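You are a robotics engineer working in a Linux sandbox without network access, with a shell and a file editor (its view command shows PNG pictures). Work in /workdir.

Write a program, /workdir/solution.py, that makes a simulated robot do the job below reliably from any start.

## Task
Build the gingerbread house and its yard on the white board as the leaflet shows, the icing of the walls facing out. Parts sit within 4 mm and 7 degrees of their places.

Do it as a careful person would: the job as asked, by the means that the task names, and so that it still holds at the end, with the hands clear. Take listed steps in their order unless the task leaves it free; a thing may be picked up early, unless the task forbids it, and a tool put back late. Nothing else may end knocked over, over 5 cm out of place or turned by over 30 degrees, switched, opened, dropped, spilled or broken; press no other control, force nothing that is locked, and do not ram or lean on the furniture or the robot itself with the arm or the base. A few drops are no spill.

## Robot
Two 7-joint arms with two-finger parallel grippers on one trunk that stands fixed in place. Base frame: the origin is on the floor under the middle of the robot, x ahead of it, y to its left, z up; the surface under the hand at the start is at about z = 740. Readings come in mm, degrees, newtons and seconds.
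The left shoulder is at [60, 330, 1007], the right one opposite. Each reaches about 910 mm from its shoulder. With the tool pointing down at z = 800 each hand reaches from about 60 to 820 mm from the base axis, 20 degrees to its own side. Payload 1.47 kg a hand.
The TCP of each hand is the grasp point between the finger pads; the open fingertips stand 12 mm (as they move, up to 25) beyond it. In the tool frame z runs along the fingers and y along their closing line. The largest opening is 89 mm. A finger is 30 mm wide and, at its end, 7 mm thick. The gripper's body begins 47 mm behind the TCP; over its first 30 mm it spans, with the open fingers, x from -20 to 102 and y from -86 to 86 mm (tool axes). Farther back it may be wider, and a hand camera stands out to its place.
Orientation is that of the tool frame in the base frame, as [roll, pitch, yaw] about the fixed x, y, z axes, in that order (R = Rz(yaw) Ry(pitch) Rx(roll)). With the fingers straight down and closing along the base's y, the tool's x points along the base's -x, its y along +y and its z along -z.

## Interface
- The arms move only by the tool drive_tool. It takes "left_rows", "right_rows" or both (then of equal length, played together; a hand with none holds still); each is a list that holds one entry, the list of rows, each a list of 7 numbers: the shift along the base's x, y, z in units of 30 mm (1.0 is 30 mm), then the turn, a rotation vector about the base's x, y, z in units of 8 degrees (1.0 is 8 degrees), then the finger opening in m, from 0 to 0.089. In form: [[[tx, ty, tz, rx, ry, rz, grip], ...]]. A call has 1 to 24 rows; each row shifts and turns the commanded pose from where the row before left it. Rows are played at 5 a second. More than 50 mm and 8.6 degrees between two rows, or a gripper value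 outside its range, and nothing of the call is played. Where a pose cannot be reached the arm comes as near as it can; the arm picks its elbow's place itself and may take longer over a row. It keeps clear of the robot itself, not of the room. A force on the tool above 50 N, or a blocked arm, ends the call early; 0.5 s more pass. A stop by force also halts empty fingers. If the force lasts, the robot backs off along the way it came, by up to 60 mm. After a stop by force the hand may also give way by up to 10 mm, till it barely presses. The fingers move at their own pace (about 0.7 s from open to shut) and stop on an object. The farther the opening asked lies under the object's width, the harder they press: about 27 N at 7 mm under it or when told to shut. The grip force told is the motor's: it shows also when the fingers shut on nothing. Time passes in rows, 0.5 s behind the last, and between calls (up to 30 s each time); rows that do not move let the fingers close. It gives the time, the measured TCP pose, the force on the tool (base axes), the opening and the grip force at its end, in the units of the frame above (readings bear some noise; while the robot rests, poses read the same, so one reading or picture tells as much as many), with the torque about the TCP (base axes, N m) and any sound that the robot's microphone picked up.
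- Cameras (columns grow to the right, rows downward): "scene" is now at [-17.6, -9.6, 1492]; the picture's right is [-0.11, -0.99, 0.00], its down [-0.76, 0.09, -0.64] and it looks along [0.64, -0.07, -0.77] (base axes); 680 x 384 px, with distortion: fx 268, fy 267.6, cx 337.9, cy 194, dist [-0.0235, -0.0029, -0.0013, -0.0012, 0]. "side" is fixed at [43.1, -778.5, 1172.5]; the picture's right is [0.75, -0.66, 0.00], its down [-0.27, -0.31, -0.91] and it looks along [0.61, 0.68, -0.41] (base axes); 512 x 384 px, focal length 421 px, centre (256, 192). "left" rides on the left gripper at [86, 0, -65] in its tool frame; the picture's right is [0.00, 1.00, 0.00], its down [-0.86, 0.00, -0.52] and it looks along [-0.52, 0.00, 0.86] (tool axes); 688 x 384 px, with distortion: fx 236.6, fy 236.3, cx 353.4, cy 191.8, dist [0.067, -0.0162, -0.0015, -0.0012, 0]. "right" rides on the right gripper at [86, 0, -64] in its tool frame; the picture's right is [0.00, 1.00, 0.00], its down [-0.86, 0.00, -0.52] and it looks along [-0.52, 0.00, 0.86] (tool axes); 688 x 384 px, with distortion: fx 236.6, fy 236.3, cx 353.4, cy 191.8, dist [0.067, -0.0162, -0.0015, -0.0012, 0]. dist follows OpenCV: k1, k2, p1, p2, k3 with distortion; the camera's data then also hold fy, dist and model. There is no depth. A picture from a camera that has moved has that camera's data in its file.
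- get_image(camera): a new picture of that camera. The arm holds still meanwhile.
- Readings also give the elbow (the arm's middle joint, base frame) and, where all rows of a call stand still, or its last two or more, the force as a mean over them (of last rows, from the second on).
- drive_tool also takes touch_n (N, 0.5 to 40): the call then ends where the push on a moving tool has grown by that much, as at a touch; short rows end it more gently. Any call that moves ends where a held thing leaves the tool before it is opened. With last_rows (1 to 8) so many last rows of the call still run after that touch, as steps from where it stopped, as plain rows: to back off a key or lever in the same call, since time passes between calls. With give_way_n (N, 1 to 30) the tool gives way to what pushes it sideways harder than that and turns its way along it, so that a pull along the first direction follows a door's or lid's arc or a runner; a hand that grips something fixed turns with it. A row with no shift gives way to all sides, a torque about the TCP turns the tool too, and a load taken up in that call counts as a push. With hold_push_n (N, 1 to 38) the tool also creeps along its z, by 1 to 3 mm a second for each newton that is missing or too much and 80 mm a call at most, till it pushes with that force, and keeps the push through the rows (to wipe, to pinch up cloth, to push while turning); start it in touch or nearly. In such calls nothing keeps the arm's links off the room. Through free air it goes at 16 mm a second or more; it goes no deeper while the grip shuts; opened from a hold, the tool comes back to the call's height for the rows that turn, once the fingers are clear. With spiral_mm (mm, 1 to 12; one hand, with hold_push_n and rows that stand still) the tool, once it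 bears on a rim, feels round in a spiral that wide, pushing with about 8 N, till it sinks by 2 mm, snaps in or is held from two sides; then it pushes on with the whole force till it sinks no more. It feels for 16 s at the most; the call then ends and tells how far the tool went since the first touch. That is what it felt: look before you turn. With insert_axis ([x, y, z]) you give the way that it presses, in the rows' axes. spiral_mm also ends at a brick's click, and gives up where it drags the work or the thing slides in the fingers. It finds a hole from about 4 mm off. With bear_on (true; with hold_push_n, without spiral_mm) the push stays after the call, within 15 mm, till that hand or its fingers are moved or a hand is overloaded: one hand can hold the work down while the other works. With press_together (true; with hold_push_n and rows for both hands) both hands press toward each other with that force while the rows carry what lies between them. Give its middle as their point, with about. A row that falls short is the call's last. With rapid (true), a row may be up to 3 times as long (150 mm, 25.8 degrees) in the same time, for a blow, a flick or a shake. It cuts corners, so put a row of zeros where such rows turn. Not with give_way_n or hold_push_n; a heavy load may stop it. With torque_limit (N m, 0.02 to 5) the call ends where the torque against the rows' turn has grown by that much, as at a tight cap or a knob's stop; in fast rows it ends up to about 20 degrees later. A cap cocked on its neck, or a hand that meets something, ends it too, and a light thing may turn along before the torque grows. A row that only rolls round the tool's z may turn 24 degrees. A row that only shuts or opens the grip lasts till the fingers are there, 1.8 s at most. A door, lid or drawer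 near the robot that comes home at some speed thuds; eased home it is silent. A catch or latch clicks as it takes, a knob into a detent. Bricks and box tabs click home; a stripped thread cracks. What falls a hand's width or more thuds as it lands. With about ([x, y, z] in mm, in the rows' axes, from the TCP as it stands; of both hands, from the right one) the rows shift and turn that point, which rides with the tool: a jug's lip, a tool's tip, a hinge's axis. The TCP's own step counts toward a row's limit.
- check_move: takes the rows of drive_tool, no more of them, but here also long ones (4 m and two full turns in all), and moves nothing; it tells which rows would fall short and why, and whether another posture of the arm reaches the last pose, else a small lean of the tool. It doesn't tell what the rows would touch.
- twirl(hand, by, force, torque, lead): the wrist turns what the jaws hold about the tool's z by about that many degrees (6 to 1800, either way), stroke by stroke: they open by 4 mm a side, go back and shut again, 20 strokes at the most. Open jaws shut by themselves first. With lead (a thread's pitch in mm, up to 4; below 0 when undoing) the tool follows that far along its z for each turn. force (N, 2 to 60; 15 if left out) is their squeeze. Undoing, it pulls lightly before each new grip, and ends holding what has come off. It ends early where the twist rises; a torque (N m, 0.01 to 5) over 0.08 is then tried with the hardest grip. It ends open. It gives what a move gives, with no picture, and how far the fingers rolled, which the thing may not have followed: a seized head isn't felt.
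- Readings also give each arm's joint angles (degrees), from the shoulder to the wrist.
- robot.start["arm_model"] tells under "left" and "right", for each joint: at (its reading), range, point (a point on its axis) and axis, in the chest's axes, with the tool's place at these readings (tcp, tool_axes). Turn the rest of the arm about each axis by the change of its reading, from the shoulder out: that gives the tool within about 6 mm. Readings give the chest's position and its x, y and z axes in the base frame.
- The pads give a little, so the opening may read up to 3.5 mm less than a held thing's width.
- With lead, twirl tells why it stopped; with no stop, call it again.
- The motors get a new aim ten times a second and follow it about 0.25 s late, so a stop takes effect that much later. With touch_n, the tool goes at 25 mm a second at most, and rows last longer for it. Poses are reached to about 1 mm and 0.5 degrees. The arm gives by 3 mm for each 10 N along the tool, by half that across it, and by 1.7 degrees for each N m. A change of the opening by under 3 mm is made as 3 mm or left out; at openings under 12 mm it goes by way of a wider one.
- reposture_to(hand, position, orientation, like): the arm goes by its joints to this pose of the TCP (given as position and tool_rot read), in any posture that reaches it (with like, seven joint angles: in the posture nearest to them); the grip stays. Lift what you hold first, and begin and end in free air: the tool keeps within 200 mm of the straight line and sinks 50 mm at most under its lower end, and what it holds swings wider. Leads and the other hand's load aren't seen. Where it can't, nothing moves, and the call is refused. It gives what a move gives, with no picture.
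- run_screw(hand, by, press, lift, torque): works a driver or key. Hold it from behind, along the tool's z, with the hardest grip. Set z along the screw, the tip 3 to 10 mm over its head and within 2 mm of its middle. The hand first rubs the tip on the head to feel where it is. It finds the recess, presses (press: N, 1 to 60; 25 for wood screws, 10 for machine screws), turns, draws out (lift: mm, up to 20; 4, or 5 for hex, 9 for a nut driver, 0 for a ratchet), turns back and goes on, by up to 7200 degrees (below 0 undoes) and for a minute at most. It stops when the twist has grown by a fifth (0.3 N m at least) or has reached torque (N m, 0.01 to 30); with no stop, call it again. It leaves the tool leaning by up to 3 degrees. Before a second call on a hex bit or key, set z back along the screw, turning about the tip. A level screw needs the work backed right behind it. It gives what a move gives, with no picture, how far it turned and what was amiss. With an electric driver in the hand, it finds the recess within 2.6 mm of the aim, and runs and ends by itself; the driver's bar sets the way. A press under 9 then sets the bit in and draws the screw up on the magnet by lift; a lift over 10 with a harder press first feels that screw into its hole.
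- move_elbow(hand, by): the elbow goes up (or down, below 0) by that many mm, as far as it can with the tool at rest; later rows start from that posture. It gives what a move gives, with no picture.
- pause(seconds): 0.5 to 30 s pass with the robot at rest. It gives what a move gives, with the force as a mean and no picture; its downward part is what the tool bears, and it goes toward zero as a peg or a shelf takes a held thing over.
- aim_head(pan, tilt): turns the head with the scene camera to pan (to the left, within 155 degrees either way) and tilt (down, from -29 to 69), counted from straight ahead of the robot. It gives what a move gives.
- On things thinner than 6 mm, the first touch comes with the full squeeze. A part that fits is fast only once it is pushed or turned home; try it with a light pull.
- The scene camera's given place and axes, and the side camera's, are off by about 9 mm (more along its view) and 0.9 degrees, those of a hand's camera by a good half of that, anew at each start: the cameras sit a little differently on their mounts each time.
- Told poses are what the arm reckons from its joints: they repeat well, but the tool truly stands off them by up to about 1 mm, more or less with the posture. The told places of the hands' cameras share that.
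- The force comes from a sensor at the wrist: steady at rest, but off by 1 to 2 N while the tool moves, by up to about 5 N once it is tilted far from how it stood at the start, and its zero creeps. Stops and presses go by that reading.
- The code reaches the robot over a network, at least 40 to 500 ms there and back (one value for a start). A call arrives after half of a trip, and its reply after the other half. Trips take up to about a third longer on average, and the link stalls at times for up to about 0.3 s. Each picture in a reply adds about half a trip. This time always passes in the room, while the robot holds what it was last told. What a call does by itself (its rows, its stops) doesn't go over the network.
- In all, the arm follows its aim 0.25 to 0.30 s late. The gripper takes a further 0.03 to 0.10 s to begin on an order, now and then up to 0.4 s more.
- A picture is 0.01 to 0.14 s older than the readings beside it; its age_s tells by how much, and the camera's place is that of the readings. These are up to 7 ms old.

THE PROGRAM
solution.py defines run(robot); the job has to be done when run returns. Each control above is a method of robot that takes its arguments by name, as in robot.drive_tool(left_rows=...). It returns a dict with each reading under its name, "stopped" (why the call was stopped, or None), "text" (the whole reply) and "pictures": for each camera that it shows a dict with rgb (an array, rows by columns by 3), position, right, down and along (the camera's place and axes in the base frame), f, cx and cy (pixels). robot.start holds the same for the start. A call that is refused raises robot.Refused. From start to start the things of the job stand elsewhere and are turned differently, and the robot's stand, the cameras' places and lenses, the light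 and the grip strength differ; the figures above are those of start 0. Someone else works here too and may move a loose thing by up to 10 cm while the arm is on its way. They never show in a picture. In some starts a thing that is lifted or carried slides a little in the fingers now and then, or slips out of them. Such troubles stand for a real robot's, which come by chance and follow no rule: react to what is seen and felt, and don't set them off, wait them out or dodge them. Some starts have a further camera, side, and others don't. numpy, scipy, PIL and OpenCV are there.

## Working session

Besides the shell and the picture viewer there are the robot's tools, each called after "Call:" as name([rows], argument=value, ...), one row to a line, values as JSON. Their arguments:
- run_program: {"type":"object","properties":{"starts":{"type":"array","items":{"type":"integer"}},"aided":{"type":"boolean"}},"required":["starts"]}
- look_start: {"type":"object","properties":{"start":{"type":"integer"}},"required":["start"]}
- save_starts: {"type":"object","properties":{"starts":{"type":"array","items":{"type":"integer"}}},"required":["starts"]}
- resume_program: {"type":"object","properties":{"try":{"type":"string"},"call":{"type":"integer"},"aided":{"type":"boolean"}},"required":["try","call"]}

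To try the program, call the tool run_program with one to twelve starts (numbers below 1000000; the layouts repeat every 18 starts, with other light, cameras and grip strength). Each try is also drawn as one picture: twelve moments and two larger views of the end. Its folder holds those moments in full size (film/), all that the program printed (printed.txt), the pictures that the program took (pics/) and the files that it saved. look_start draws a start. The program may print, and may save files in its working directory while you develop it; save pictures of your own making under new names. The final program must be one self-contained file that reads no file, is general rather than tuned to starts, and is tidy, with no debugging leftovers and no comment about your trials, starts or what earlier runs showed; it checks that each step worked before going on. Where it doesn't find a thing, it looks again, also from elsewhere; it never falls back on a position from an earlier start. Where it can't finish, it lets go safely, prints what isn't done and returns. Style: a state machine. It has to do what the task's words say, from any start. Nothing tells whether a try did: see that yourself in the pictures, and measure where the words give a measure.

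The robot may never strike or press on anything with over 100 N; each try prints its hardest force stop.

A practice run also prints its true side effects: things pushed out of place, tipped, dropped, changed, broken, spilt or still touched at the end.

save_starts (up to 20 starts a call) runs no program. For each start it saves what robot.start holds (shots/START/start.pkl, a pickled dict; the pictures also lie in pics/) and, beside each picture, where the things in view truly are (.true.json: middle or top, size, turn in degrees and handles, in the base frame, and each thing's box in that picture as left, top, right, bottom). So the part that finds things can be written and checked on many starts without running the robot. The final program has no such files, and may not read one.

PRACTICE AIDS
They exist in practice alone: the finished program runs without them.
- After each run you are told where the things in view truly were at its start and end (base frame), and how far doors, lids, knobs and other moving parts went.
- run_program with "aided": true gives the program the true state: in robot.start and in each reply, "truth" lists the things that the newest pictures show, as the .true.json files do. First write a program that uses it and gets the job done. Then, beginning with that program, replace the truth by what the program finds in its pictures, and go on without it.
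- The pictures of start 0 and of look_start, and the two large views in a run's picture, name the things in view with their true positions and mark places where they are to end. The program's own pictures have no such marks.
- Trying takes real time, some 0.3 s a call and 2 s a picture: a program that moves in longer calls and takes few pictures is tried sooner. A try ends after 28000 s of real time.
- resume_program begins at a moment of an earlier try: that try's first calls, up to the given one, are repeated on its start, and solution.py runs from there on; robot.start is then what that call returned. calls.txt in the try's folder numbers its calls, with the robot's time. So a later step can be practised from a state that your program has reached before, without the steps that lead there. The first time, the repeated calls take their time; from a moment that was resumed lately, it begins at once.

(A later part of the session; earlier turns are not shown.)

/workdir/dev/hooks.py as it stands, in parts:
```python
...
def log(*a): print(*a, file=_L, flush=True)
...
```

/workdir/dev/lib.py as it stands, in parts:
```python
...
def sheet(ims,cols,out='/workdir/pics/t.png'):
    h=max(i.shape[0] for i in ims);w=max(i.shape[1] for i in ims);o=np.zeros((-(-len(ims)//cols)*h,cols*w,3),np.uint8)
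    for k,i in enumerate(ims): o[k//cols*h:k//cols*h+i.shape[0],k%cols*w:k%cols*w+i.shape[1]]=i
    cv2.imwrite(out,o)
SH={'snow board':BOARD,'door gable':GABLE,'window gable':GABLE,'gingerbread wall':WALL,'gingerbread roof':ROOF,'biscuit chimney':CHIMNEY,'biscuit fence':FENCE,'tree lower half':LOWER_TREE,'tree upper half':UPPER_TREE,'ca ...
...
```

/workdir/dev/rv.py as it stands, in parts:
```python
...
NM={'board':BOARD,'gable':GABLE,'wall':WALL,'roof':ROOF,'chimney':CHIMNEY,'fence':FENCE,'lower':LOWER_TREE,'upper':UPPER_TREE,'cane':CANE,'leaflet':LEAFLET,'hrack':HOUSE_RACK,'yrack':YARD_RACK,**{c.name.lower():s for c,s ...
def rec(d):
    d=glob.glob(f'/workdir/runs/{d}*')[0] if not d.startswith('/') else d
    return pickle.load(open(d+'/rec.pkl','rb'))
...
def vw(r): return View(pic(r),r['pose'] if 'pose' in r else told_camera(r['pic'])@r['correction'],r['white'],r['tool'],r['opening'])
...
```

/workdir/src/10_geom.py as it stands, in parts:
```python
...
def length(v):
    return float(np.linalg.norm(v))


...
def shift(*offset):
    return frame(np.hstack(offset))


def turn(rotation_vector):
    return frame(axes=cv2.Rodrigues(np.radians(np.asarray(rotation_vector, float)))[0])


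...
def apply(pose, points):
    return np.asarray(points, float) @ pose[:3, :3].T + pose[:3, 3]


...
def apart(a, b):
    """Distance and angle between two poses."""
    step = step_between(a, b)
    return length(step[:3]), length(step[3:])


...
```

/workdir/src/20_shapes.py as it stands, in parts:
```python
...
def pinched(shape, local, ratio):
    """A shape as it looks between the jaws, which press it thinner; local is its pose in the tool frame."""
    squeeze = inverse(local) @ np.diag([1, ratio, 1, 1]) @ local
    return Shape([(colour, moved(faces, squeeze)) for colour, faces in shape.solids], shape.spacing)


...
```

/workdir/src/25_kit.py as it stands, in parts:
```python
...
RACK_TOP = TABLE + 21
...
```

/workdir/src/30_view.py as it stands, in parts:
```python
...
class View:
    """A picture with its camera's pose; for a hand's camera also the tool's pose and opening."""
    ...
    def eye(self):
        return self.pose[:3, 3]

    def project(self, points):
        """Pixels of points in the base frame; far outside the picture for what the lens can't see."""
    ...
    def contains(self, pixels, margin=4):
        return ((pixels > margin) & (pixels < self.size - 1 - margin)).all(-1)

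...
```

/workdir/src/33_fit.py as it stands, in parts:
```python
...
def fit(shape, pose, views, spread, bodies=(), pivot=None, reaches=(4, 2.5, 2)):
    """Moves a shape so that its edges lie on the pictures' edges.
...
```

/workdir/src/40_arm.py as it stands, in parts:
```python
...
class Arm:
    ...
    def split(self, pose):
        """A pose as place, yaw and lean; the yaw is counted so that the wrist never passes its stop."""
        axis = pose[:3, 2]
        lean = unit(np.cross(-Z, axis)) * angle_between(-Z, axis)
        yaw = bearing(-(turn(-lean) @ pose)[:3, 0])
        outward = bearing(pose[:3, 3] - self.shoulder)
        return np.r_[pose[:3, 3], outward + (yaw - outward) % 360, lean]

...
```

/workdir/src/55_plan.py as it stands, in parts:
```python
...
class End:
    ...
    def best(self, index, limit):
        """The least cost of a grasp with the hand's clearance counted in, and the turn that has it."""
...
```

View /workdir/pics/t2.png

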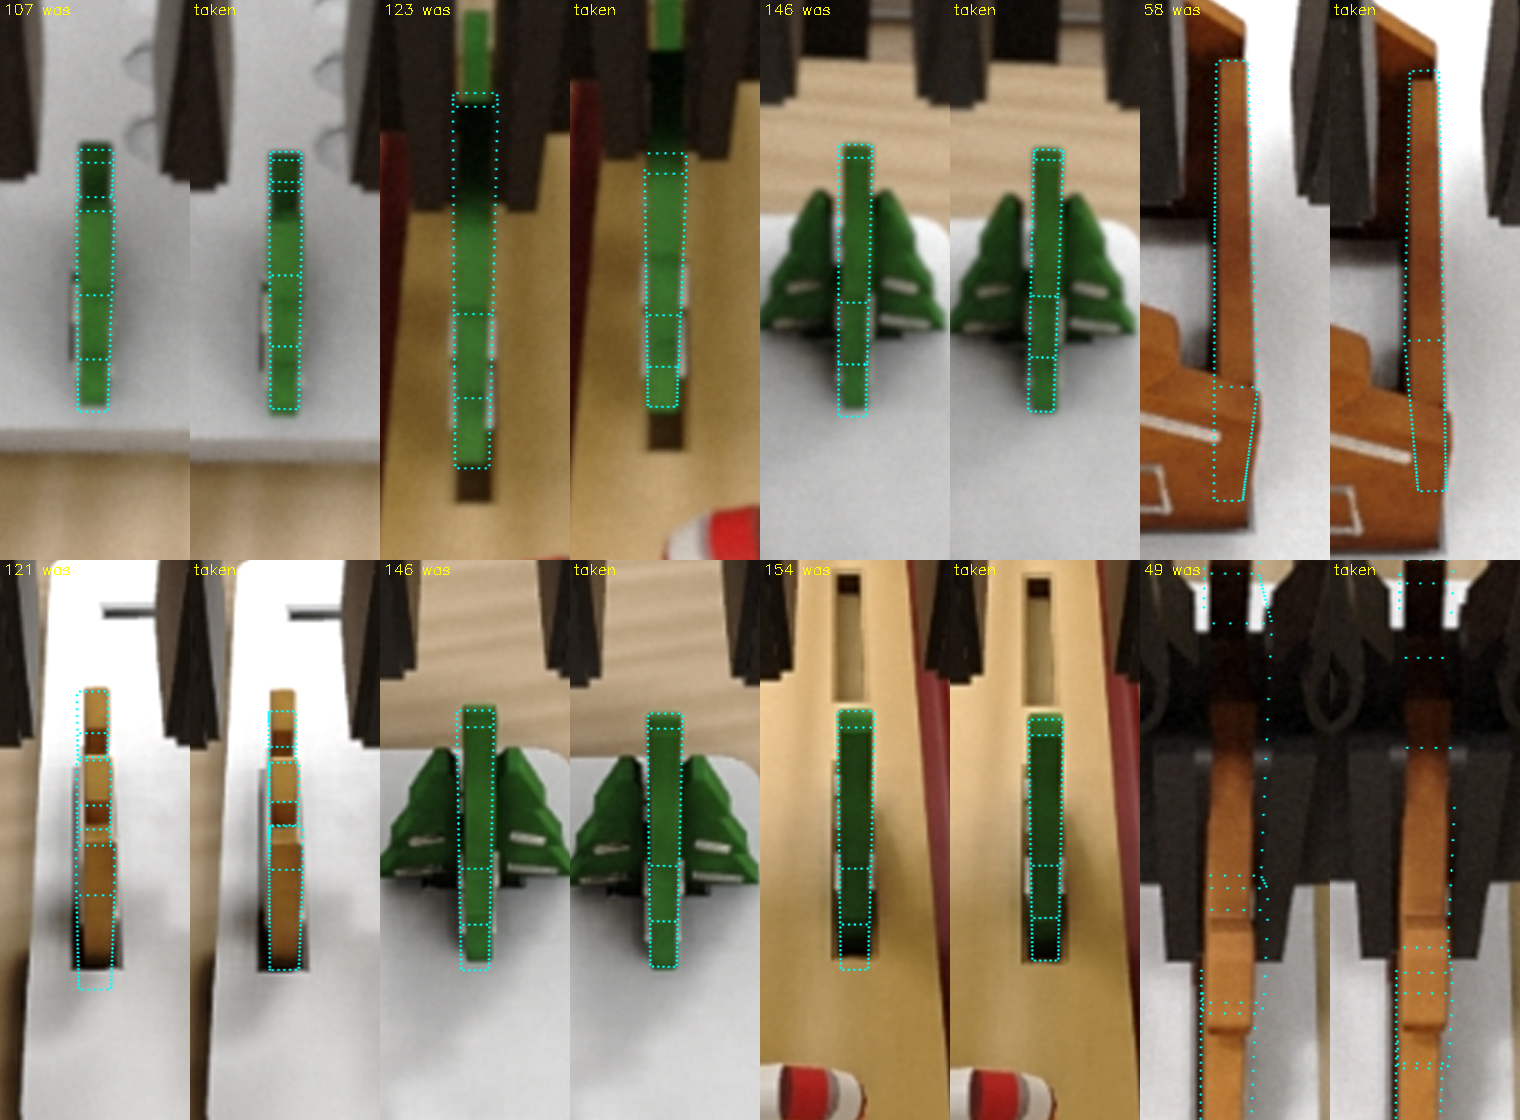

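View /workdir/pics/t.png

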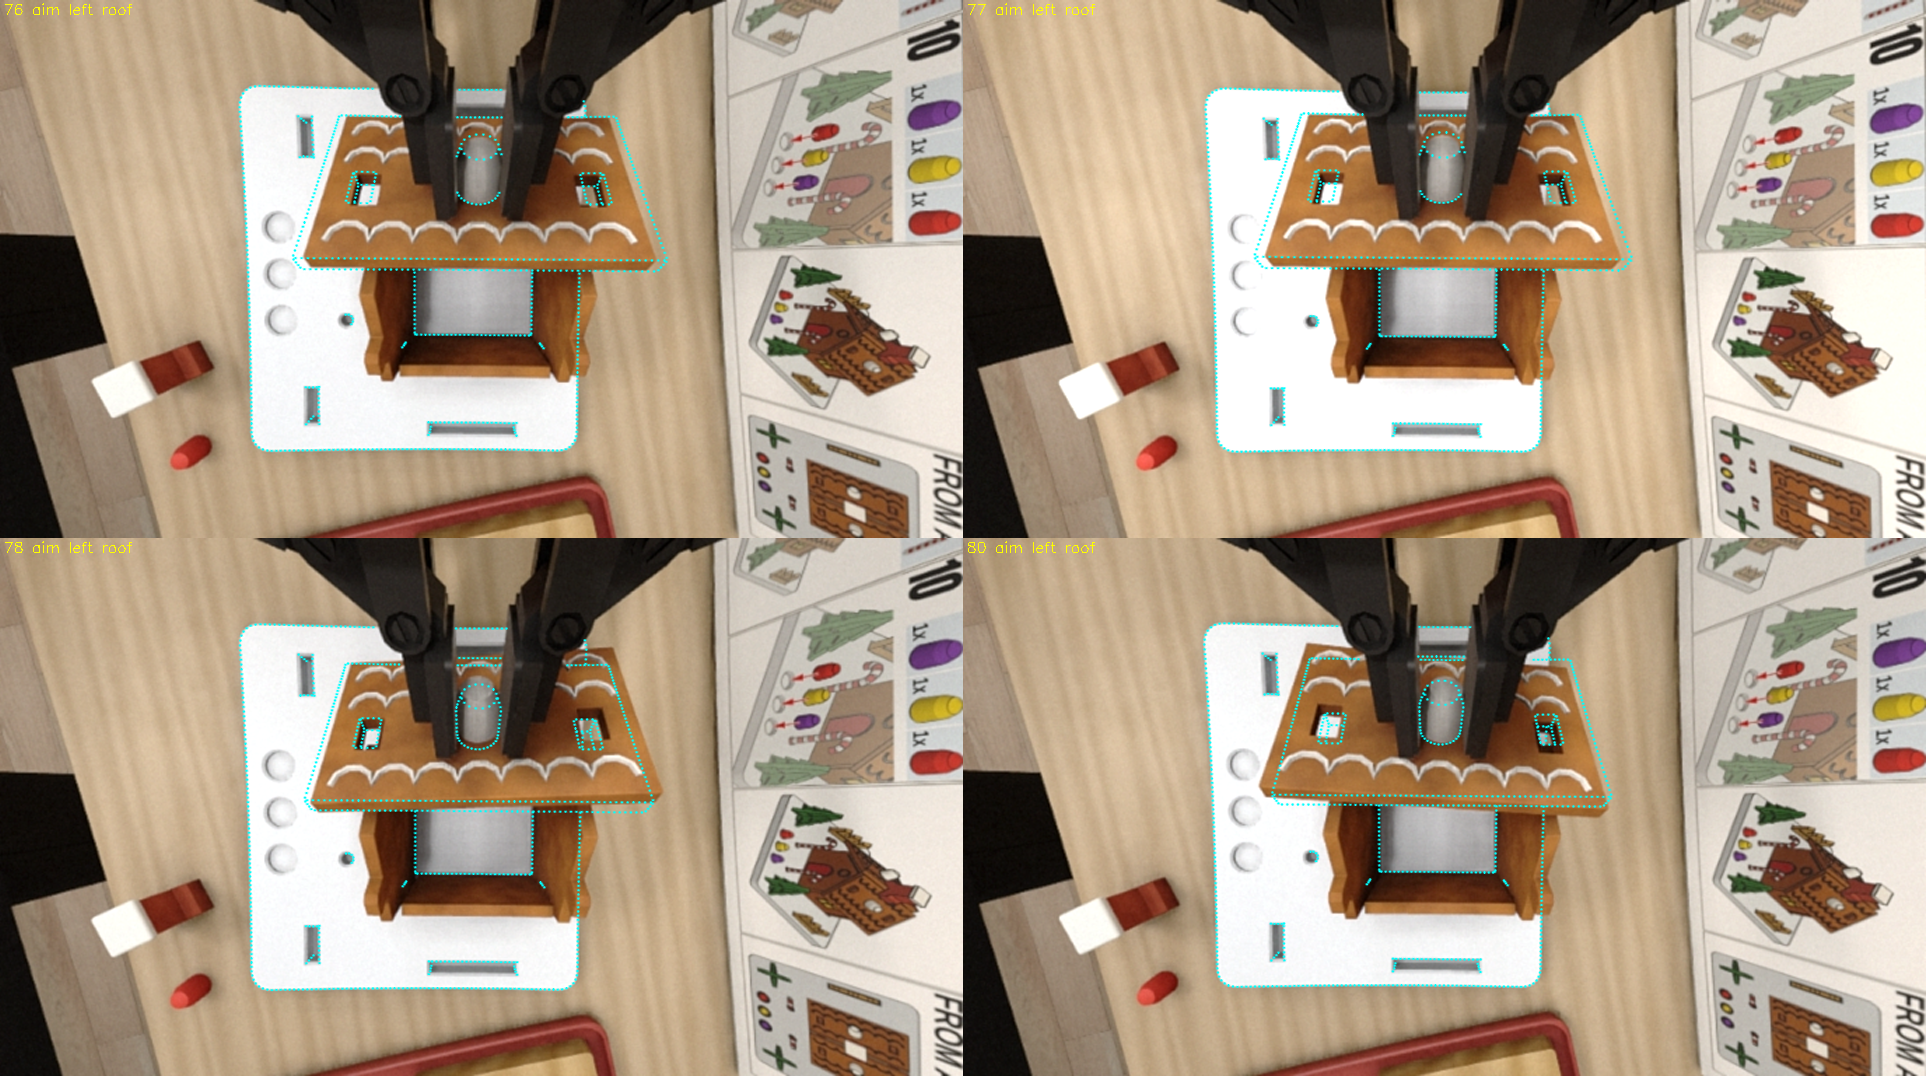

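```bash
cd /workdir; for s in 2 5 10; do echo == $s; python - $s <<'E'
import sys,re
on=0
for l in open(f'runs/015_start{sys.argv[1]}/log.txt'):
    if 'PLAN' in l: on='roof' in l;n=0
    if not on: continue
    if ' cost ' in l or 'grip 1' in l or 'learn' in l: print(l.rstrip()[:140])
    if 'meas roof' in l and n==0: last=l
    if 'push' in l:
        if n==0: print(last.rstrip()[:100])
        n+=1
        if n<3: print(l.rstrip())
E
done; ./lg 015_start2 "PLAN left roof" 12
```

```text
== 2
    left cost 5.4 w17 to left roof grasp [-3.1  0.  33. ] [ 0.  0. -1.] cam [-1.  0.  0.] cpu 0.4
    left cost 5.6 w17 to left roof grasp [ 0.7  1.6 33. ] [ 0.  0. -1.] cam [-0.4 -0.9 -0. ] cpu 0.0
      grip 12.0 -> 16.7 15.2 N F [-0.5 -0.3  2.5]
    learn roof v[72] s0.78 c0.76 n248 [ 0.2  0.8 -1.9  0.7 -0.3 -0.1] err[ 0.2  0.7 -1.8] tilt 1/0
    meas roof v[75] s0.69 c0.72 n298 err[-0.1  0.5 -2.1] tilt 35/35 | -0.03 [ 0.1  0.1 -0.6  0.2 -0.
      push 3.5 [-0.  -1.1  1.4  0.1 -0.1 -0.2] op 16.7 touch
    left cost 7.3 w17 to right roof grasp [-3.6 -1.5 37.8] [ 0.5  0.2 -0.9] cam [0.8 0.3 0.5] cpu 0.0
      grip 12.0 -> 16.4 14.9 N F [ 0.6  0.3 -2.9]
    learn roof v[78] s0.75 c0.74 n266 [ 0.2 -0.1  0.2 -0.1 -0.  -0. ] err[1.1 0.2 0.1] tilt 0/0
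    meas roof v[81] s0.77 c0.72 n266 err[-0.2  0.2 -0.6] tilt 35/35 | -0.00 [-0.1 -0.  -0.6  0.1 -0.
      push 3.5 [-0.2 -0.8 12.7 -0.3  0.1 -0.1] op 16.4 touch
      push 7 [-0.2 -0.6  9.7 -0.  -0.2 -0.2] op 16.4 touch
== 5
    left cost 5.4 w17 to left roof grasp [-3.1  0.  33. ] [ 0.  0. -1.] cam [-1.  0.  0.] cpu 0.4
      grip 12.0 -> 16.5 11.3 N F [-0.8 -0.2 -0.4]
    learn roof v[73] s0.73 c0.66 n350 [-0.2 -0.1  0.3  0.   0.4 -0.1] err[-0.2 -0.4  0.1] tilt 0/0
    meas roof v[76] s0.71 c0.76 n350 err[-0.4 -0.1 -0.8] tilt 35/35 | -0.00 [ 0.3  0.  -0.4 -0.   0.
      push 3.5 [-0.6 -0.1 11.9  0.1 -0.1  0.1] op 16.5 touch
      push 7 [-0.9 -0.6  9.7  0.1 -0.2  0. ] op 16.5 touch
    left cost 5.8 w17 to left roof grasp [ 0.7  1.6 33. ] [ 0.  0. -1.] cam [-0.4 -0.9 -0. ] cpu 0.1
      grip 12.0 -> 16.8 11.7 N F [-0.6 -0.1 -0.2]
    learn roof v[93] s0.76 c0.76 n185 [ 0.4  0.6 -1.4  0.5 -0.2  0. ] err[ 0.8  0.3 -1.5] tilt 1/0
    meas roof v[96] s0.74 c0.71 n296 err[-0.4  0.3 -2.2] tilt 35/35 | +0.00 [ 0.1  0.2 -0.6  0.2 -0.
      push 3.5 [ 0.4 -0.2  0.2 -0.3  0.2  0.1] op 16.8 touch
    right cost 6.8 w17 to right roof grasp [ 0.   1.9 36.8] [ 0.   0.3 -0.9] cam [-0.   0.9  0.3] cpu 0.1
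      grip 12.0 -> 16.8 11.3 N F [ 0.4 -1.6 -0.2]
    learn roof v[99] s0.78 c0.72 n236 [-0.1 -0.2 -1.8 -0.9  0.  -0.1] err[-0.4 -0.6 -1.8] tilt 1/0
    meas roof v[102] s0.67 c0.71 n268 err[ 0.7  0.2 -1.8] tilt 35/35 | +0.00 [-0.   0.2 -0.1 -0.1 -0
      push 3.5 [-0.   0.4  0.5  0.1 -0.1 -0.1] op 16.8 touch
== 10
    left cost 5.4 w17 to left roof grasp [-3.1  0.  33. ] [ 0.  0. -1.] cam [-1.  0.  0.] cpu 0.4
      grip 12.0 -> 16.5 12.8 N F [0.2 0.3 0.1]
    learn roof v[64] s0.70 c0.64 n351 [-0.3  0.1  0.1  0.   0.2  0. ] err[-0.2  0.6 -0.1] tilt 0/0
    meas roof v[67] s0.67 c0.74 n350 err[ 0.1  0.3 -1.2] tilt 35/35 | +0.00 [ 0.4 -0.  -0.7 -0.  -0.
      push 3.5 [-0.6 -0.9 12.2 -0.  -0.1  0.3] op 16.5 touch
      push 7 [-1.   0.1  6.5  0.4 -0.1  0.1] op 16.8 touch
    left cost 5.7 w17 to left roof grasp [ 0.7 -1.6 33. ] [ 0.  0. -1.] cam [-0.4  0.9  0. ] cpu 0.1
      grip 12.0 -> 16.8 12.6 N F [ 0.1  0.2 -0.2]
    learn roof v[84] s0.74 c0.71 n185 [ 0.  -0.5 -1.4 -0.3 -0.2 -0.1] err[ 0.4 -0.3 -1.3] tilt 0/0
    meas roof v[87] s0.38 c0.67 n289 err[-1.1  0.6 -0.2] tilt 35/35 | +0.00 [ 0.4 -1.  -4.6 -4.2 -1.
      push 3.5 [ 0.7  0.  14.3 -0.   0.2 -0.1] op 16.5 touch
      push 7 [ 0.3 -0.6 13.6  0.4  0.1  0.1] op 16.8 touch
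    left cost 5.9 w17 to left roof grasp [-3.1  0.  33. ] [ 0.  0. -1.] cam [1. 0. 0.] cpu 0.1
      grip 12.0 -> 16.5 12.8 N F [ 0.   0.4 -0.8]
    learn roof v[104] s0.73 c0.66 n355 [-0.4  0.1 -0.4  0.1 -0.2  0.1] err[ 0.7  0.8 -0.4] tilt 0/0
    meas roof v[107] s0.67 c0.72 n354 err[-0.6 -0.2 -1.4] tilt 35/35 | -0.00 [-0.3  0.  -0.3 -0.  -0
      push 3.5 [-0.2 -0.7 12.7  0.  -0.   0.2] op 16.5 touch
      push 7 [-0.8 -0.2 10.8  0.  -0.   0.2] op 16.5 touch
    left cost 6.1 w17 to left roof grasp [-4.2 -4.2 33. ] [ 0.  0. -1.] cam [-0.7 -0.7 -0. ] cpu 0.0
      grip 12.0 -> 16.8 12.8 N F [-0.5 -0.1 -0.2]
    learn roof v[124] s0.79 c0.70 n211 [ 0.5  0.6 -1.2  0.4 -0.4 -0.1] err[ 0.3  1.2 -1.4] tilt 1/0
    meas roof v[127] s0.73 c0.70 n321 err[ 0.2  0.4 -2.5] tilt 35/35 | -0.01 [ 0.2  0.2 -0.5 -0.1  0
      push 3.5 [-0.3 -0.  -0.2 -0.  -0.2  0. ] op 16.8 touch
    right cost 6.1 w17 to right roof grasp [ 0.7  1.6 33. ] [ 0.  0. -1.] cam [0.4 0.9 0. ] cpu 0.1
      grip 12.0 -> 16.8 15.0 N F [-0.6  0.1  0.1]
    learn roof v[130] s0.76 c0.69 n248 [-0.2 -0.3 -1.4 -0.7  0.3 -0.2] err[-0.4 -0.4 -1.5] tilt 1/0
    right cost 4.8 w17 to right roof grasp [ 0.  0. 33.] [ 0.  0. -1.] cam [-0.  1.  0.] cpu 0.1
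      grip 12.0 -> 16.8 13.7 N F [-2.4  0.1  9.2]
    learn roof v[140] s0.68 c0.69 n297 [-0.8 -1.  -0.6 -2.5  0.1  0.4] err[-1.3 -1.1 -1.9] tilt 6/6
    meas roof v[143] s0.65 c0.73 n297 err[-1.2 -1.2 -2.1] tilt 35/36 | +0.00 [-0.  -0.5 -0.1 -0.1  0
      push 3.5 [-0.7  1.4 -0.8 -0.  -0.1 -0.1] op 16.8 touch
397s #186 PLAN left roof
    left cost 5.4 w17 to left roof grasp [-3.1  0.  33. ] [ 0.  0. -1.] cam [-1.  0.  0.] cpu 0.4
397s #186 APPROACH 
    meas roof v[63] s0.76 c0.75 n365 err[ 0.6  0.  -0.1] tilt 0/0 | -0.01 [ 0.5 -0.2 -0.  -0.   0.  -0. ] 
      reg left roof None [551.9 451.4 758. ] [-0.0, -0.0, 1.0]
403s #188 GRASP 
      STOP drive_tool stopped in row 14 (left hand): the force on the tool changed by as much as was asked; the commanded pose now l
      move failed left [-0.4 -0.2  0.3  0.   0.   0. ] F [ 0.1  0.  -0.1] J [  4.  26. -19. 119.  13.  38.  52.] spare 213
411s #192 SEEK left roof
      reg left roof None [552.4 451.9 758. ] [0.0, -0.0, 1.0]
      reg left roof None [552.3 451.8 758. ] [0.0, 0.0, 1.0]
444s #207 PLAN left roof
```

```bash
cd /workdir/dev; cat > t29.py <<'E'
from rv import *
R=rec('015_start5')
seen=set()
for r in R:
    for t in r['truth'] or []:
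        if t['name'] not in seen: seen.add(t['name']);print(t['name'],t['size'], (SH[t['name']].high-SH[t['name']].low) if t['name'] in SH else '')
# apparent thickness of free plates in edge-on views
import collections
out=collections.defaultdict(list)
for run in('015_start2','015_start5','015_start10'):
  R=rec(run)
  for i,r in enumerate(R):
    if r['state'] not in('approach','check') or not r['fits']: continue
    n,p=r['fits'][-1]
    if n not in('gable','wall','fence','lower','upper','cane'): continue
    B=[(NM[m],q) for m,q in r['bodies']];k=min([j for j,b in enumerate(B) if b[0] is NM[n]],key=lambda j:apart(B[j][1],p)[0]);q=B.pop(k)[1]
    v=vw(r);best=[]
    for s in np.arange(.8,1.11,.03):
        sh=pinched(NM[n],np.eye(4),s);f=fit(sh,q,[v],(.2,1,.1,1,.1,1),B,q,(4,2.5,2));best.append((f.support,s))
    w=np.array(best);w[:,0]=np.exp(40*(w[:,0]-w[:,0].max()));s=(w[:,0]*w[:,1]).sum()/w[:,0].sum()
    out[n,r['state']].append(f'{s*(7.8 if n=="cane" else 7):.1f}({max(best)[0]:.2f})')
for k in out: print(k,*out[k])
E
python t29.py
```

```text
snow board [246.0, 226.0, 18.0] [246. 226.  18.]
window gable [100.0, 7.0, 107.0] [100.   7. 107.]
door gable [100.0, 7.0, 107.0] [100.   7. 107.]
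gingerbread wall [80.0, 7.0, 68.0] [80.  7. 68.]
gingerbread roof [77.0, 124.0, 26.0] [ 77. 124.  26.]
tree lower half [54.0, 7.0, 64.0] [54.  7. 64.]
tree upper half [54.0, 7.0, 68.0] [54.  7. 68.]
biscuit fence [60.0, 7.0, 41.0] [60.  7. 41.]
candy cane [30.0, 8.0, 72.0] [29.8   7.42 71.9 ]
biscuit chimney [34.0, 27.0, 45.0] [34. 27. 45.]
('gable', 'approach') 6.6(0.74) 6.5(0.75) 6.3(0.75) 6.5(0.81) 6.5(0.75) 6.3(0.74)
('gable', 'check') 6.2(0.75) 6.0(0.82) 5.9(0.83) 6.2(0.77) 6.3(0.82) 6.6(0.78)
('wall', 'approach') 7.1(0.85) 6.9(0.86) 6.6(0.90) 6.9(0.84) 6.9(0.78) 6.5(0.82)
('wall', 'check') 6.7(0.85) 6.4(0.92) 6.1(0.94) 6.7(0.91) 6.8(0.93) 6.7(0.89)
('fence', 'approach') 7.1(0.76) 6.5(0.75) 6.4(0.81) 6.5(0.86) 7.3(0.77) 6.4(0.84)
('fence', 'check') 6.5(0.79) 6.2(0.75) 5.8(0.81) 5.7(0.83) 6.6(0.85) 5.7(0.78)
('lower', 'approach') 6.3(0.72) 6.4(0.72) 6.6(0.83) 6.6(0.83) 6.5(0.74) 6.6(0.82)
('lower', 'check') 6.1(0.76) 6.2(0.79) 6.6(0.83) 6.5(0.79) 6.0(0.80) 5.9(0.77)
('upper', 'approach') 6.8(0.74) 6.1(0.68) 6.6(0.68) 6.5(0.79) 6.6(0.79) 6.8(0.76) 6.6(0.82) 6.6(0.66) 6.6(0.69) 6.7(0.65)
('upper', 'check') 6.9(0.71) 5.9(0.72) 6.2(0.72) 6.1(0.76) 6.1(0.79) 5.8(0.77) 5.9(0.76)
('cane', 'approach') 7.7(0.62) 7.8(0.69) 7.8(0.76) 7.8(0.79) 7.7(0.69) 7.7(0.71) 7.8(0.73)
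('cane', 'check') 7.2(0.25) 7.8(0.66) 7.6(0.32) 7.9(0.32)
```

```bash
cd /workdir/dev; cat > t30.py <<'E'
from rv import *
import lib,collections
G=[1.0]
def steps(self,pixels,along,reach):
    across = along[:, ::-1] * (-1, 1)
    offsets = np.arange(-reach - 2.5, reach + 2.6, 0.5)
    profile = 0
    for aside in (-1, 0, 1):
        spots = ((pixels + aside * along)[:, None] + across[:, None] * offsets[:, None]).astype(np.float32)
        profile = profile + cv2.remap(self.rgb, spots, None, cv2.INTER_CUBIC, borderMode=cv2.BORDER_REPLICATE)/3
    profile=np.maximum(profile,0)
    def ch(p):
        red,green,blue=np.moveaxis(p,-1,0);return np.dstack([(red + green + blue) / 3, red - green, (red + green) / 2 - blue])
    strong = np.linalg.norm(gaussian_filter1d(ch(np.sqrt(profile+10)), 1.3, axis=1, order=1), axis=2)[:, 5:-5] * 2
    slope = np.linalg.norm(gaussian_filter1d(ch((profile+10)**G[0]), 1.3, axis=1, order=1), axis=2)[:, 4:-4]
    before, here, after = slope[:, :-2], slope[:, 1:-1], slope[:, 2:]
    peaks = np.where((here >= before) & (here > after), strong, 0)
    places = offsets[5:-5] + 0.25 * np.clip((before - after) / np.minimum(before + after - 2 * here, -1e-6), -1, 1)
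    best = np.argsort(-peaks, 1)[:, :3]
    return across, np.take_along_axis(places, best, 1), np.take_along_axis(peaks, best, 1)
View.steps=steps
C=[]
for run in('015_start2','015_start5','015_start10'):
  R=rec(run)
  for i,r in enumerate(R):
    if r['state'] not in('approach','check') or not r['fits']: continue
    n,p=r['fits'][-1]
    if n not in('gable','wall','fence','lower','upper'): continue
    B=[(NM[m],q) for m,q in r['bodies']];k=min([j for j,b in enumerate(B) if b[0] is NM[n]],key=lambda j:apart(B[j][1],p)[0]);q=B.pop(k)[1]
    C.append((run,n,r['state'],vw(r),q,B))
SS=np.arange(.8,1.15,.04);SHP={n:[pinched(NM[n],np.eye(4),s) for s in SS] for n in('gable','wall','fence','lower','upper')}
for g in(.5,1,1.6,2.2):
    G[0]=g;out=collections.defaultdict(list)
    for run,n,st,v,q,B in C:
        w=np.array([fit(sh,q,[v],(.2,1,.1,1,.1,1),B,q,(3,2)).support for sh in SHP[n]]);e=np.exp(40*(w-w.max()))
        out[run,st].append(((e*SS).sum()/e.sum()*7,w.max()))
    print(g,*[f'{k[0][9:]}{k[1][0]} {np.mean(o,0)[0]:.2f}±{np.std(o,0)[0]:.2f} s{np.mean(o,0)[1]:.2f} |' for k,o in out.items()],flush=True)
E
time python t30.py
```

```text
0.5 2a 6.59±0.28 s0.75 | 2c 6.24±0.36 s0.79 | 5a 6.54±0.14 s0.81 | 5c 6.18±0.38 s0.83 | 10a 6.63±0.27 s0.75 | 10c 6.22±0.39 s0.81 |
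1 2a 6.68±0.20 s0.76 | 2c 6.39±0.35 s0.79 | 5a 6.64±0.20 s0.81 | 5c 6.24±0.40 s0.83 | 10a 6.75±0.27 s0.75 | 10c 6.36±0.39 s0.81 |
1.6 2a 6.73±0.17 s0.75 | 2c 6.45±0.30 s0.79 | 5a 6.70±0.22 s0.79 | 5c 6.27±0.39 s0.84 | 10a 6.86±0.33 s0.74 | 10c 6.52±0.37 s0.80 |
2.2 2a 6.79±0.22 s0.74 | 2c 6.48±0.22 s0.78 | 5a 6.75±0.27 s0.78 | 5c 6.31±0.35 s0.83 | 10a 6.92±0.36 s0.73 | 10c 6.60±0.36 s0.79 |
real	0m20.450s
user	0m20.436s
sys	0m0.208s
```

```bash
cd /workdir; python - <<'E'
import re,collections
o=collections.defaultdict(list)
for s in (2,5,10):
    for l in open(f'runs/015_start{s}/log.txt'):
        m=re.match(r'(\d+)s #(\d+) (\w+)',l)
        if m: st=m[3]
        m=re.match(r' +meas (\w+) .*?err\[(.*?)\]',l)
        if m and st in('APPROACH','CHECK'): o[m[1],st].append(','.join(m[2].split()))
for k in sorted(o): print(k,' | '.join(o[k]))
E
grep -h "fit rack" runs/015_start2/log.txt | cut -c1-100 | head -30; cd dev; python rv.py 015_start2 160 141
```

```text
('cane', 'APPROACH') 2.,-0.1,-1. | 3.6,-0.4,-1.6 | 1.2,0.2,-1. | 1.4,0.3,-1. | 2.4,0.2,-1. | 3.2,-0.1,-1.7 | 3.,0.,-1.4
('cane', 'CHECK') 28.9,21.4,19.5 | -1.5,0.2,-0.1 | 32.8,-23.4,19.7 | 31.7,21.8,19.2
('chimney', 'APPROACH') 0.1,0.3,0.5 | 0.8,0.5,0.5 | 1.,0.3,0.5
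('chimney', 'CHECK') -0.9,-0.2,-0.6 | -0.3,0.1,-0.7 | 0.1,-0.1,-0.7
('fence', 'APPROACH') 0.6,0.5,0.6 | 0.3,0.1,0.5 | 0.3,-0.5,0.5 | 0.5,-0.6,0.5 | 0.1,0.5,0.5 | 0.5,0.2,0.5
('fence', 'CHECK') 1.1,-1.6,-1.5 | 0.7,-0.7,-1.6 | -0.3,-0.5,-1.4 | 0.7,0.9,-1.8 | 0.1,-0.1,-1.6 | 0.1,0.,-1.7
('gable', 'APPROACH') -0.9,-0.7,0.5 | -0.9,-0.2,0.5 | 0.2,0.2,0.5 | -0.4,0.3,0.5 | 1.4,0.7,0.5 | 0.7,0.8,0.5
('gable', 'CHECK') -0.4,0.1,-1.3 | 0.1,-0.5,-1.2 | -0.6,-0.2,-1.3 | -0.6,-0.,-1.4 | 0.8,-0.5,-1.6 | -0.5,0.1,-1.5
('lower', 'APPROACH') 0.6,0.1,0. | 1.2,0.1,-0. | -0.6,-0.5,0. | -0.2,-0.3,0. | 0.6,0.4,-0. | -0.4,0.3,-0.
('lower', 'CHECK') 1.3,-0.2,-1. | -1.,0.,-0.9 | -1.6,-0.1,-1.1 | -1.2,0.6,-1.1 | 1.2,-0.1,-1. | -0.8,-0.1,-1.
('roof', 'APPROACH') 0.6,0.,-0.1 | 0.2,-0.1,-0.1 | 1.,0.1,-0. | -0.1,0.1,-0. | 0.3,-0.1,-0.1 | -0.3,-0.6,-0. | 0.1,-0.3,-0. | 0.6,0.2,-0.1 | 1.1,-0.1,-0.1 | 0.1,0.3,-0. | 0.2,-0.4,-0. | -0.4,0.4,-2.
('roof', 'CHECK') -1.,0.1,-1.4 | -0.6,-0.,-1.2 | 0.4,-0.1,-0.1 | -0.2,0.1,-1.5 | 0.,-0.4,-1.3 | 0.3,-0.,-0.1 | 0.3,0.2,-0. | 0.4,0.5,-0.1 | -1.1,0.3,-1.1 | -0.7,-0.5,-1.6
('upper', 'APPROACH') -0.,0.,-0. | 0.9,0.6,-0. | -0.6,0.2,0. | 1.2,-0.3,-0. | 0.4,-0.2,-0. | -0.5,-0.1,-1. | 0.7,0.8,-0. | -0.2,0.7,-0. | -0.1,0.9,-1.2 | 0.2,-0.5,-0.8
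('upper', 'CHECK') -0.3,0.6,-0. | 1.,-0.8,-1. | -0.,1.2,-1. | 0.2,-0.4,-0.9 | 1.,-0.1,-1. | -0.9,-0.1,-1. | -0.9,0.2,-1.
('wall', 'APPROACH') -0.4,0.4,0. | 0.8,-0.6,0. | -1.,0.5,0. | -0.3,-0.,-0. | -0.1,-0.1,0. | 2.4,-0.2,0.
('wall', 'CHECK') -0.2,-0.2,-0.9 | 0.4,0.6,-0.8 | -0.,0.,-1. | -0.4,-1.1,-1.1 | 1.3,0.2,-1.3 | -0.,-0.5,-1.
    fit rack v[15, 16, 17] s0.71 c0.00 n1144 [-0. -0. -0. -0. -0.  0.] 
    fit rack v[18, 19, 20] s0.61 c0.00 n1739 [-0.  -0.2 -0.   0.   0.   0. ] 
    fit rack v[39] s0.71 c0.00 n290 [-0.2 -0.4  0.   0.   0.  -0. ] 
    fit rack v[45] s0.72 c0.00 n238 [-0.6  1.1  0.   0.   0.   0.2] 
    fit rack v[51] s0.76 c0.00 n197 [ 0.3 -0.5  0.   0.   0.  -0.1] 
    fit rack v[57] s0.66 c0.00 n192 [ 1.7 -0.4  0.  -0.  -0.   0. ] 
    fit rack v[64] s0.84 c0.00 n69 [-1.6  3.5  0.  -0.   0.  -0.1] 
    fit rack v[64] s0.77 c0.00 n239 [ 0.7  1.7  0.   0.  -0.   0. ] 
    fit rack v[65, 66, 67] s0.68 c0.00 n420 [ 0.4  0.1  0.   0.  -0.   0.1] 
    fit rack v[90] s0.66 c0.00 n527 [-0.2  0.5  0.  -0.   0.   0. ] 
    fit rack v[96] s0.59 c0.00 n512 [-0.1  0.1 -0.  -0.   0.  -0. ] 
    fit rack v[102] s0.70 c0.00 n373 [-0.1 -0.1 -0.  -0.   0.  -0. ] 
    fit rack v[108] s0.84 c0.00 n69 [-0.9 -1.7 -0.  -0.  -0.   0.1] 
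    fit rack v[108] s0.79 c0.00 n168 [ 0.6  1.3  0.   0.  -0.  -0.1] 
    fit rack v[115] s0.66 c0.00 n277 [ 0.7  0.1 -0.  -0.  -0.   0.1] 
    fit rack v[121] s0.68 c0.00 n339 [-1.  -0.   0.   0.  -0.  -0.1] 
    fit rack v[138] s0.75 c0.00 n202 [-0.3 -0.1 -0.   0.   0.  -0.2] 
    fit rack v[139] s0.70 c0.00 n238 [ 0.3  0.4  0.   0.  -0.   0.2] 
    fit rack v[140] s0.71 c0.00 n283 [ 0.1 -0.1 -0.   0.   0.  -0.1] 
    fit rack v[141] s0.67 c0.00 n218 [-1.4 -0.2 -0.   0.   0.  -0.2] 
    fit rack v[147] s0.83 c0.00 n69 [-0.8 -0.4 -0.  -0.  -0.   0.1] 
    fit rack v[147] s0.82 c0.00 n126 [ 1.   2.4  0.  -0.  -0.   0.1] 
    fit rack v[154] s0.78 c0.00 n173 [ 0.5  0.4 -0.   0.  -0.   0.3] 
    fit rack v[160] s0.69 c0.00 n264 [ 0.5  1.  -0.   0.   0.  -0. ] 
    fit rack v[161] s0.84 c0.00 n69 [-0.1 -0.4 -0.  -0.  -0.   0.1] 
    fit rack v[161] s0.85 c0.00 n99 [-0.5 -1.5 -0.  -0.  -0.   0.2] 
    fit rack v[162, 163, 164] s0.73 c0.00 n497 [ 0.1  0.   0.  -0.   0.  -0. ] 
    fit rack v[168] s0.69 c0.00 n259 [ 0.6  1.7  0.   0.  -0.  -0.1] 
    fit rack v[174] s0.83 c0.00 n69 [ 0.2 -0.8 -0.  -0.  -0.  -0.3] 
    fit rack v[174] s0.85 c0.00 n99 [ 0.7  1.7  0.  -0.  -0.  -0. ] 
```

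View /workdir/pics/t.png

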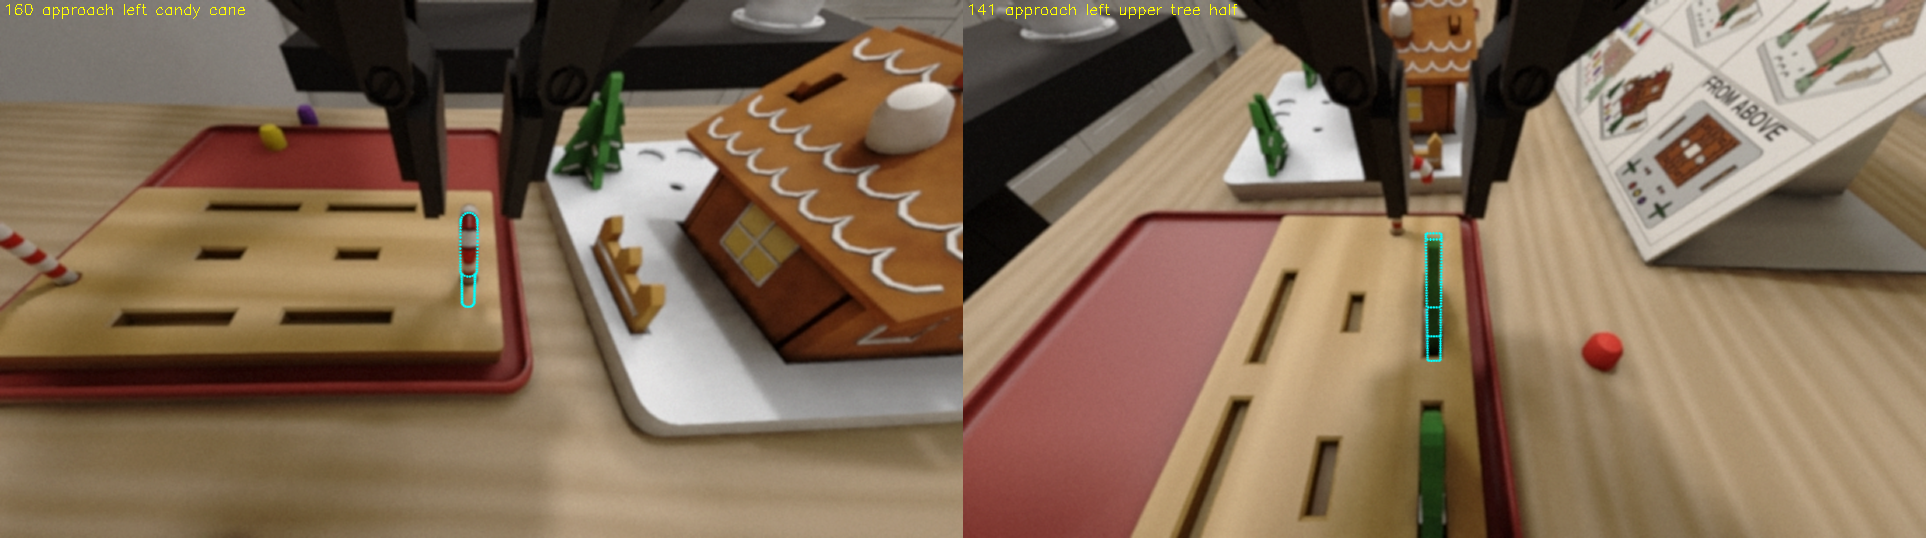

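```bash
cd /workdir/dev; cat > t31.py <<'E'
from rv import *
def top(v,P,s=3,x=(-135,135),y=(-75,75)):
    xs,ys=np.meshgrid(np.arange(*x,1/s),np.arange(y[1],y[0],-1/s))
    uv=v.project(apply(P,np.dstack([xs,ys,0*xs]))).astype(np.float32)
    im=np.clip(cv2.remap(v.rgb,uv,None,cv2.INTER_CUBIC)[:,:,::-1]*1.15,0,255).astype(np.uint8)
    for a in range(-70,80,10): im[int((y[1]-a)*s),::6 if a%50 else 2]=(255,255,0)
    for a in range(-130,135,10): im[::6 if a%50 else 2,int((a-x[0])*s)]=(255,255,0)
    return im
ims=[]
R=rec('015_start2');y=shift(615,-285,RACK_TOP)@turn(Z*-90)
for i in(161,162,163,164): ims.append(top(vw(R[i]),y))
R=rec('015_start10');h=shift((674+659+627+612)/4,(311+188+317+194)/4,RACK_TOP)@turn(Z*-97)
c=[(length(vw(r).eye-h[:3,3]),i) for i,r in enumerate(R) if i>63 and r['tool'] is not None and r['state'] in('approach','seek') and vw(r).contains(vw(r).project(apply(h,[(-100,0,0),(100,0,0)]))).all()]
print(sorted(c)[:5])
for _,i in sorted(c)[:2]: ims.append(top(vw(R[i]),h))
sheet(ims,2)
E
python t31.py
```

```text
[(278.0815939619554, 129), (287.4002441130437, 136), (330.3189539237414, 138), (339.19946516954576, 133), (377.7743453529787, 135)]
```

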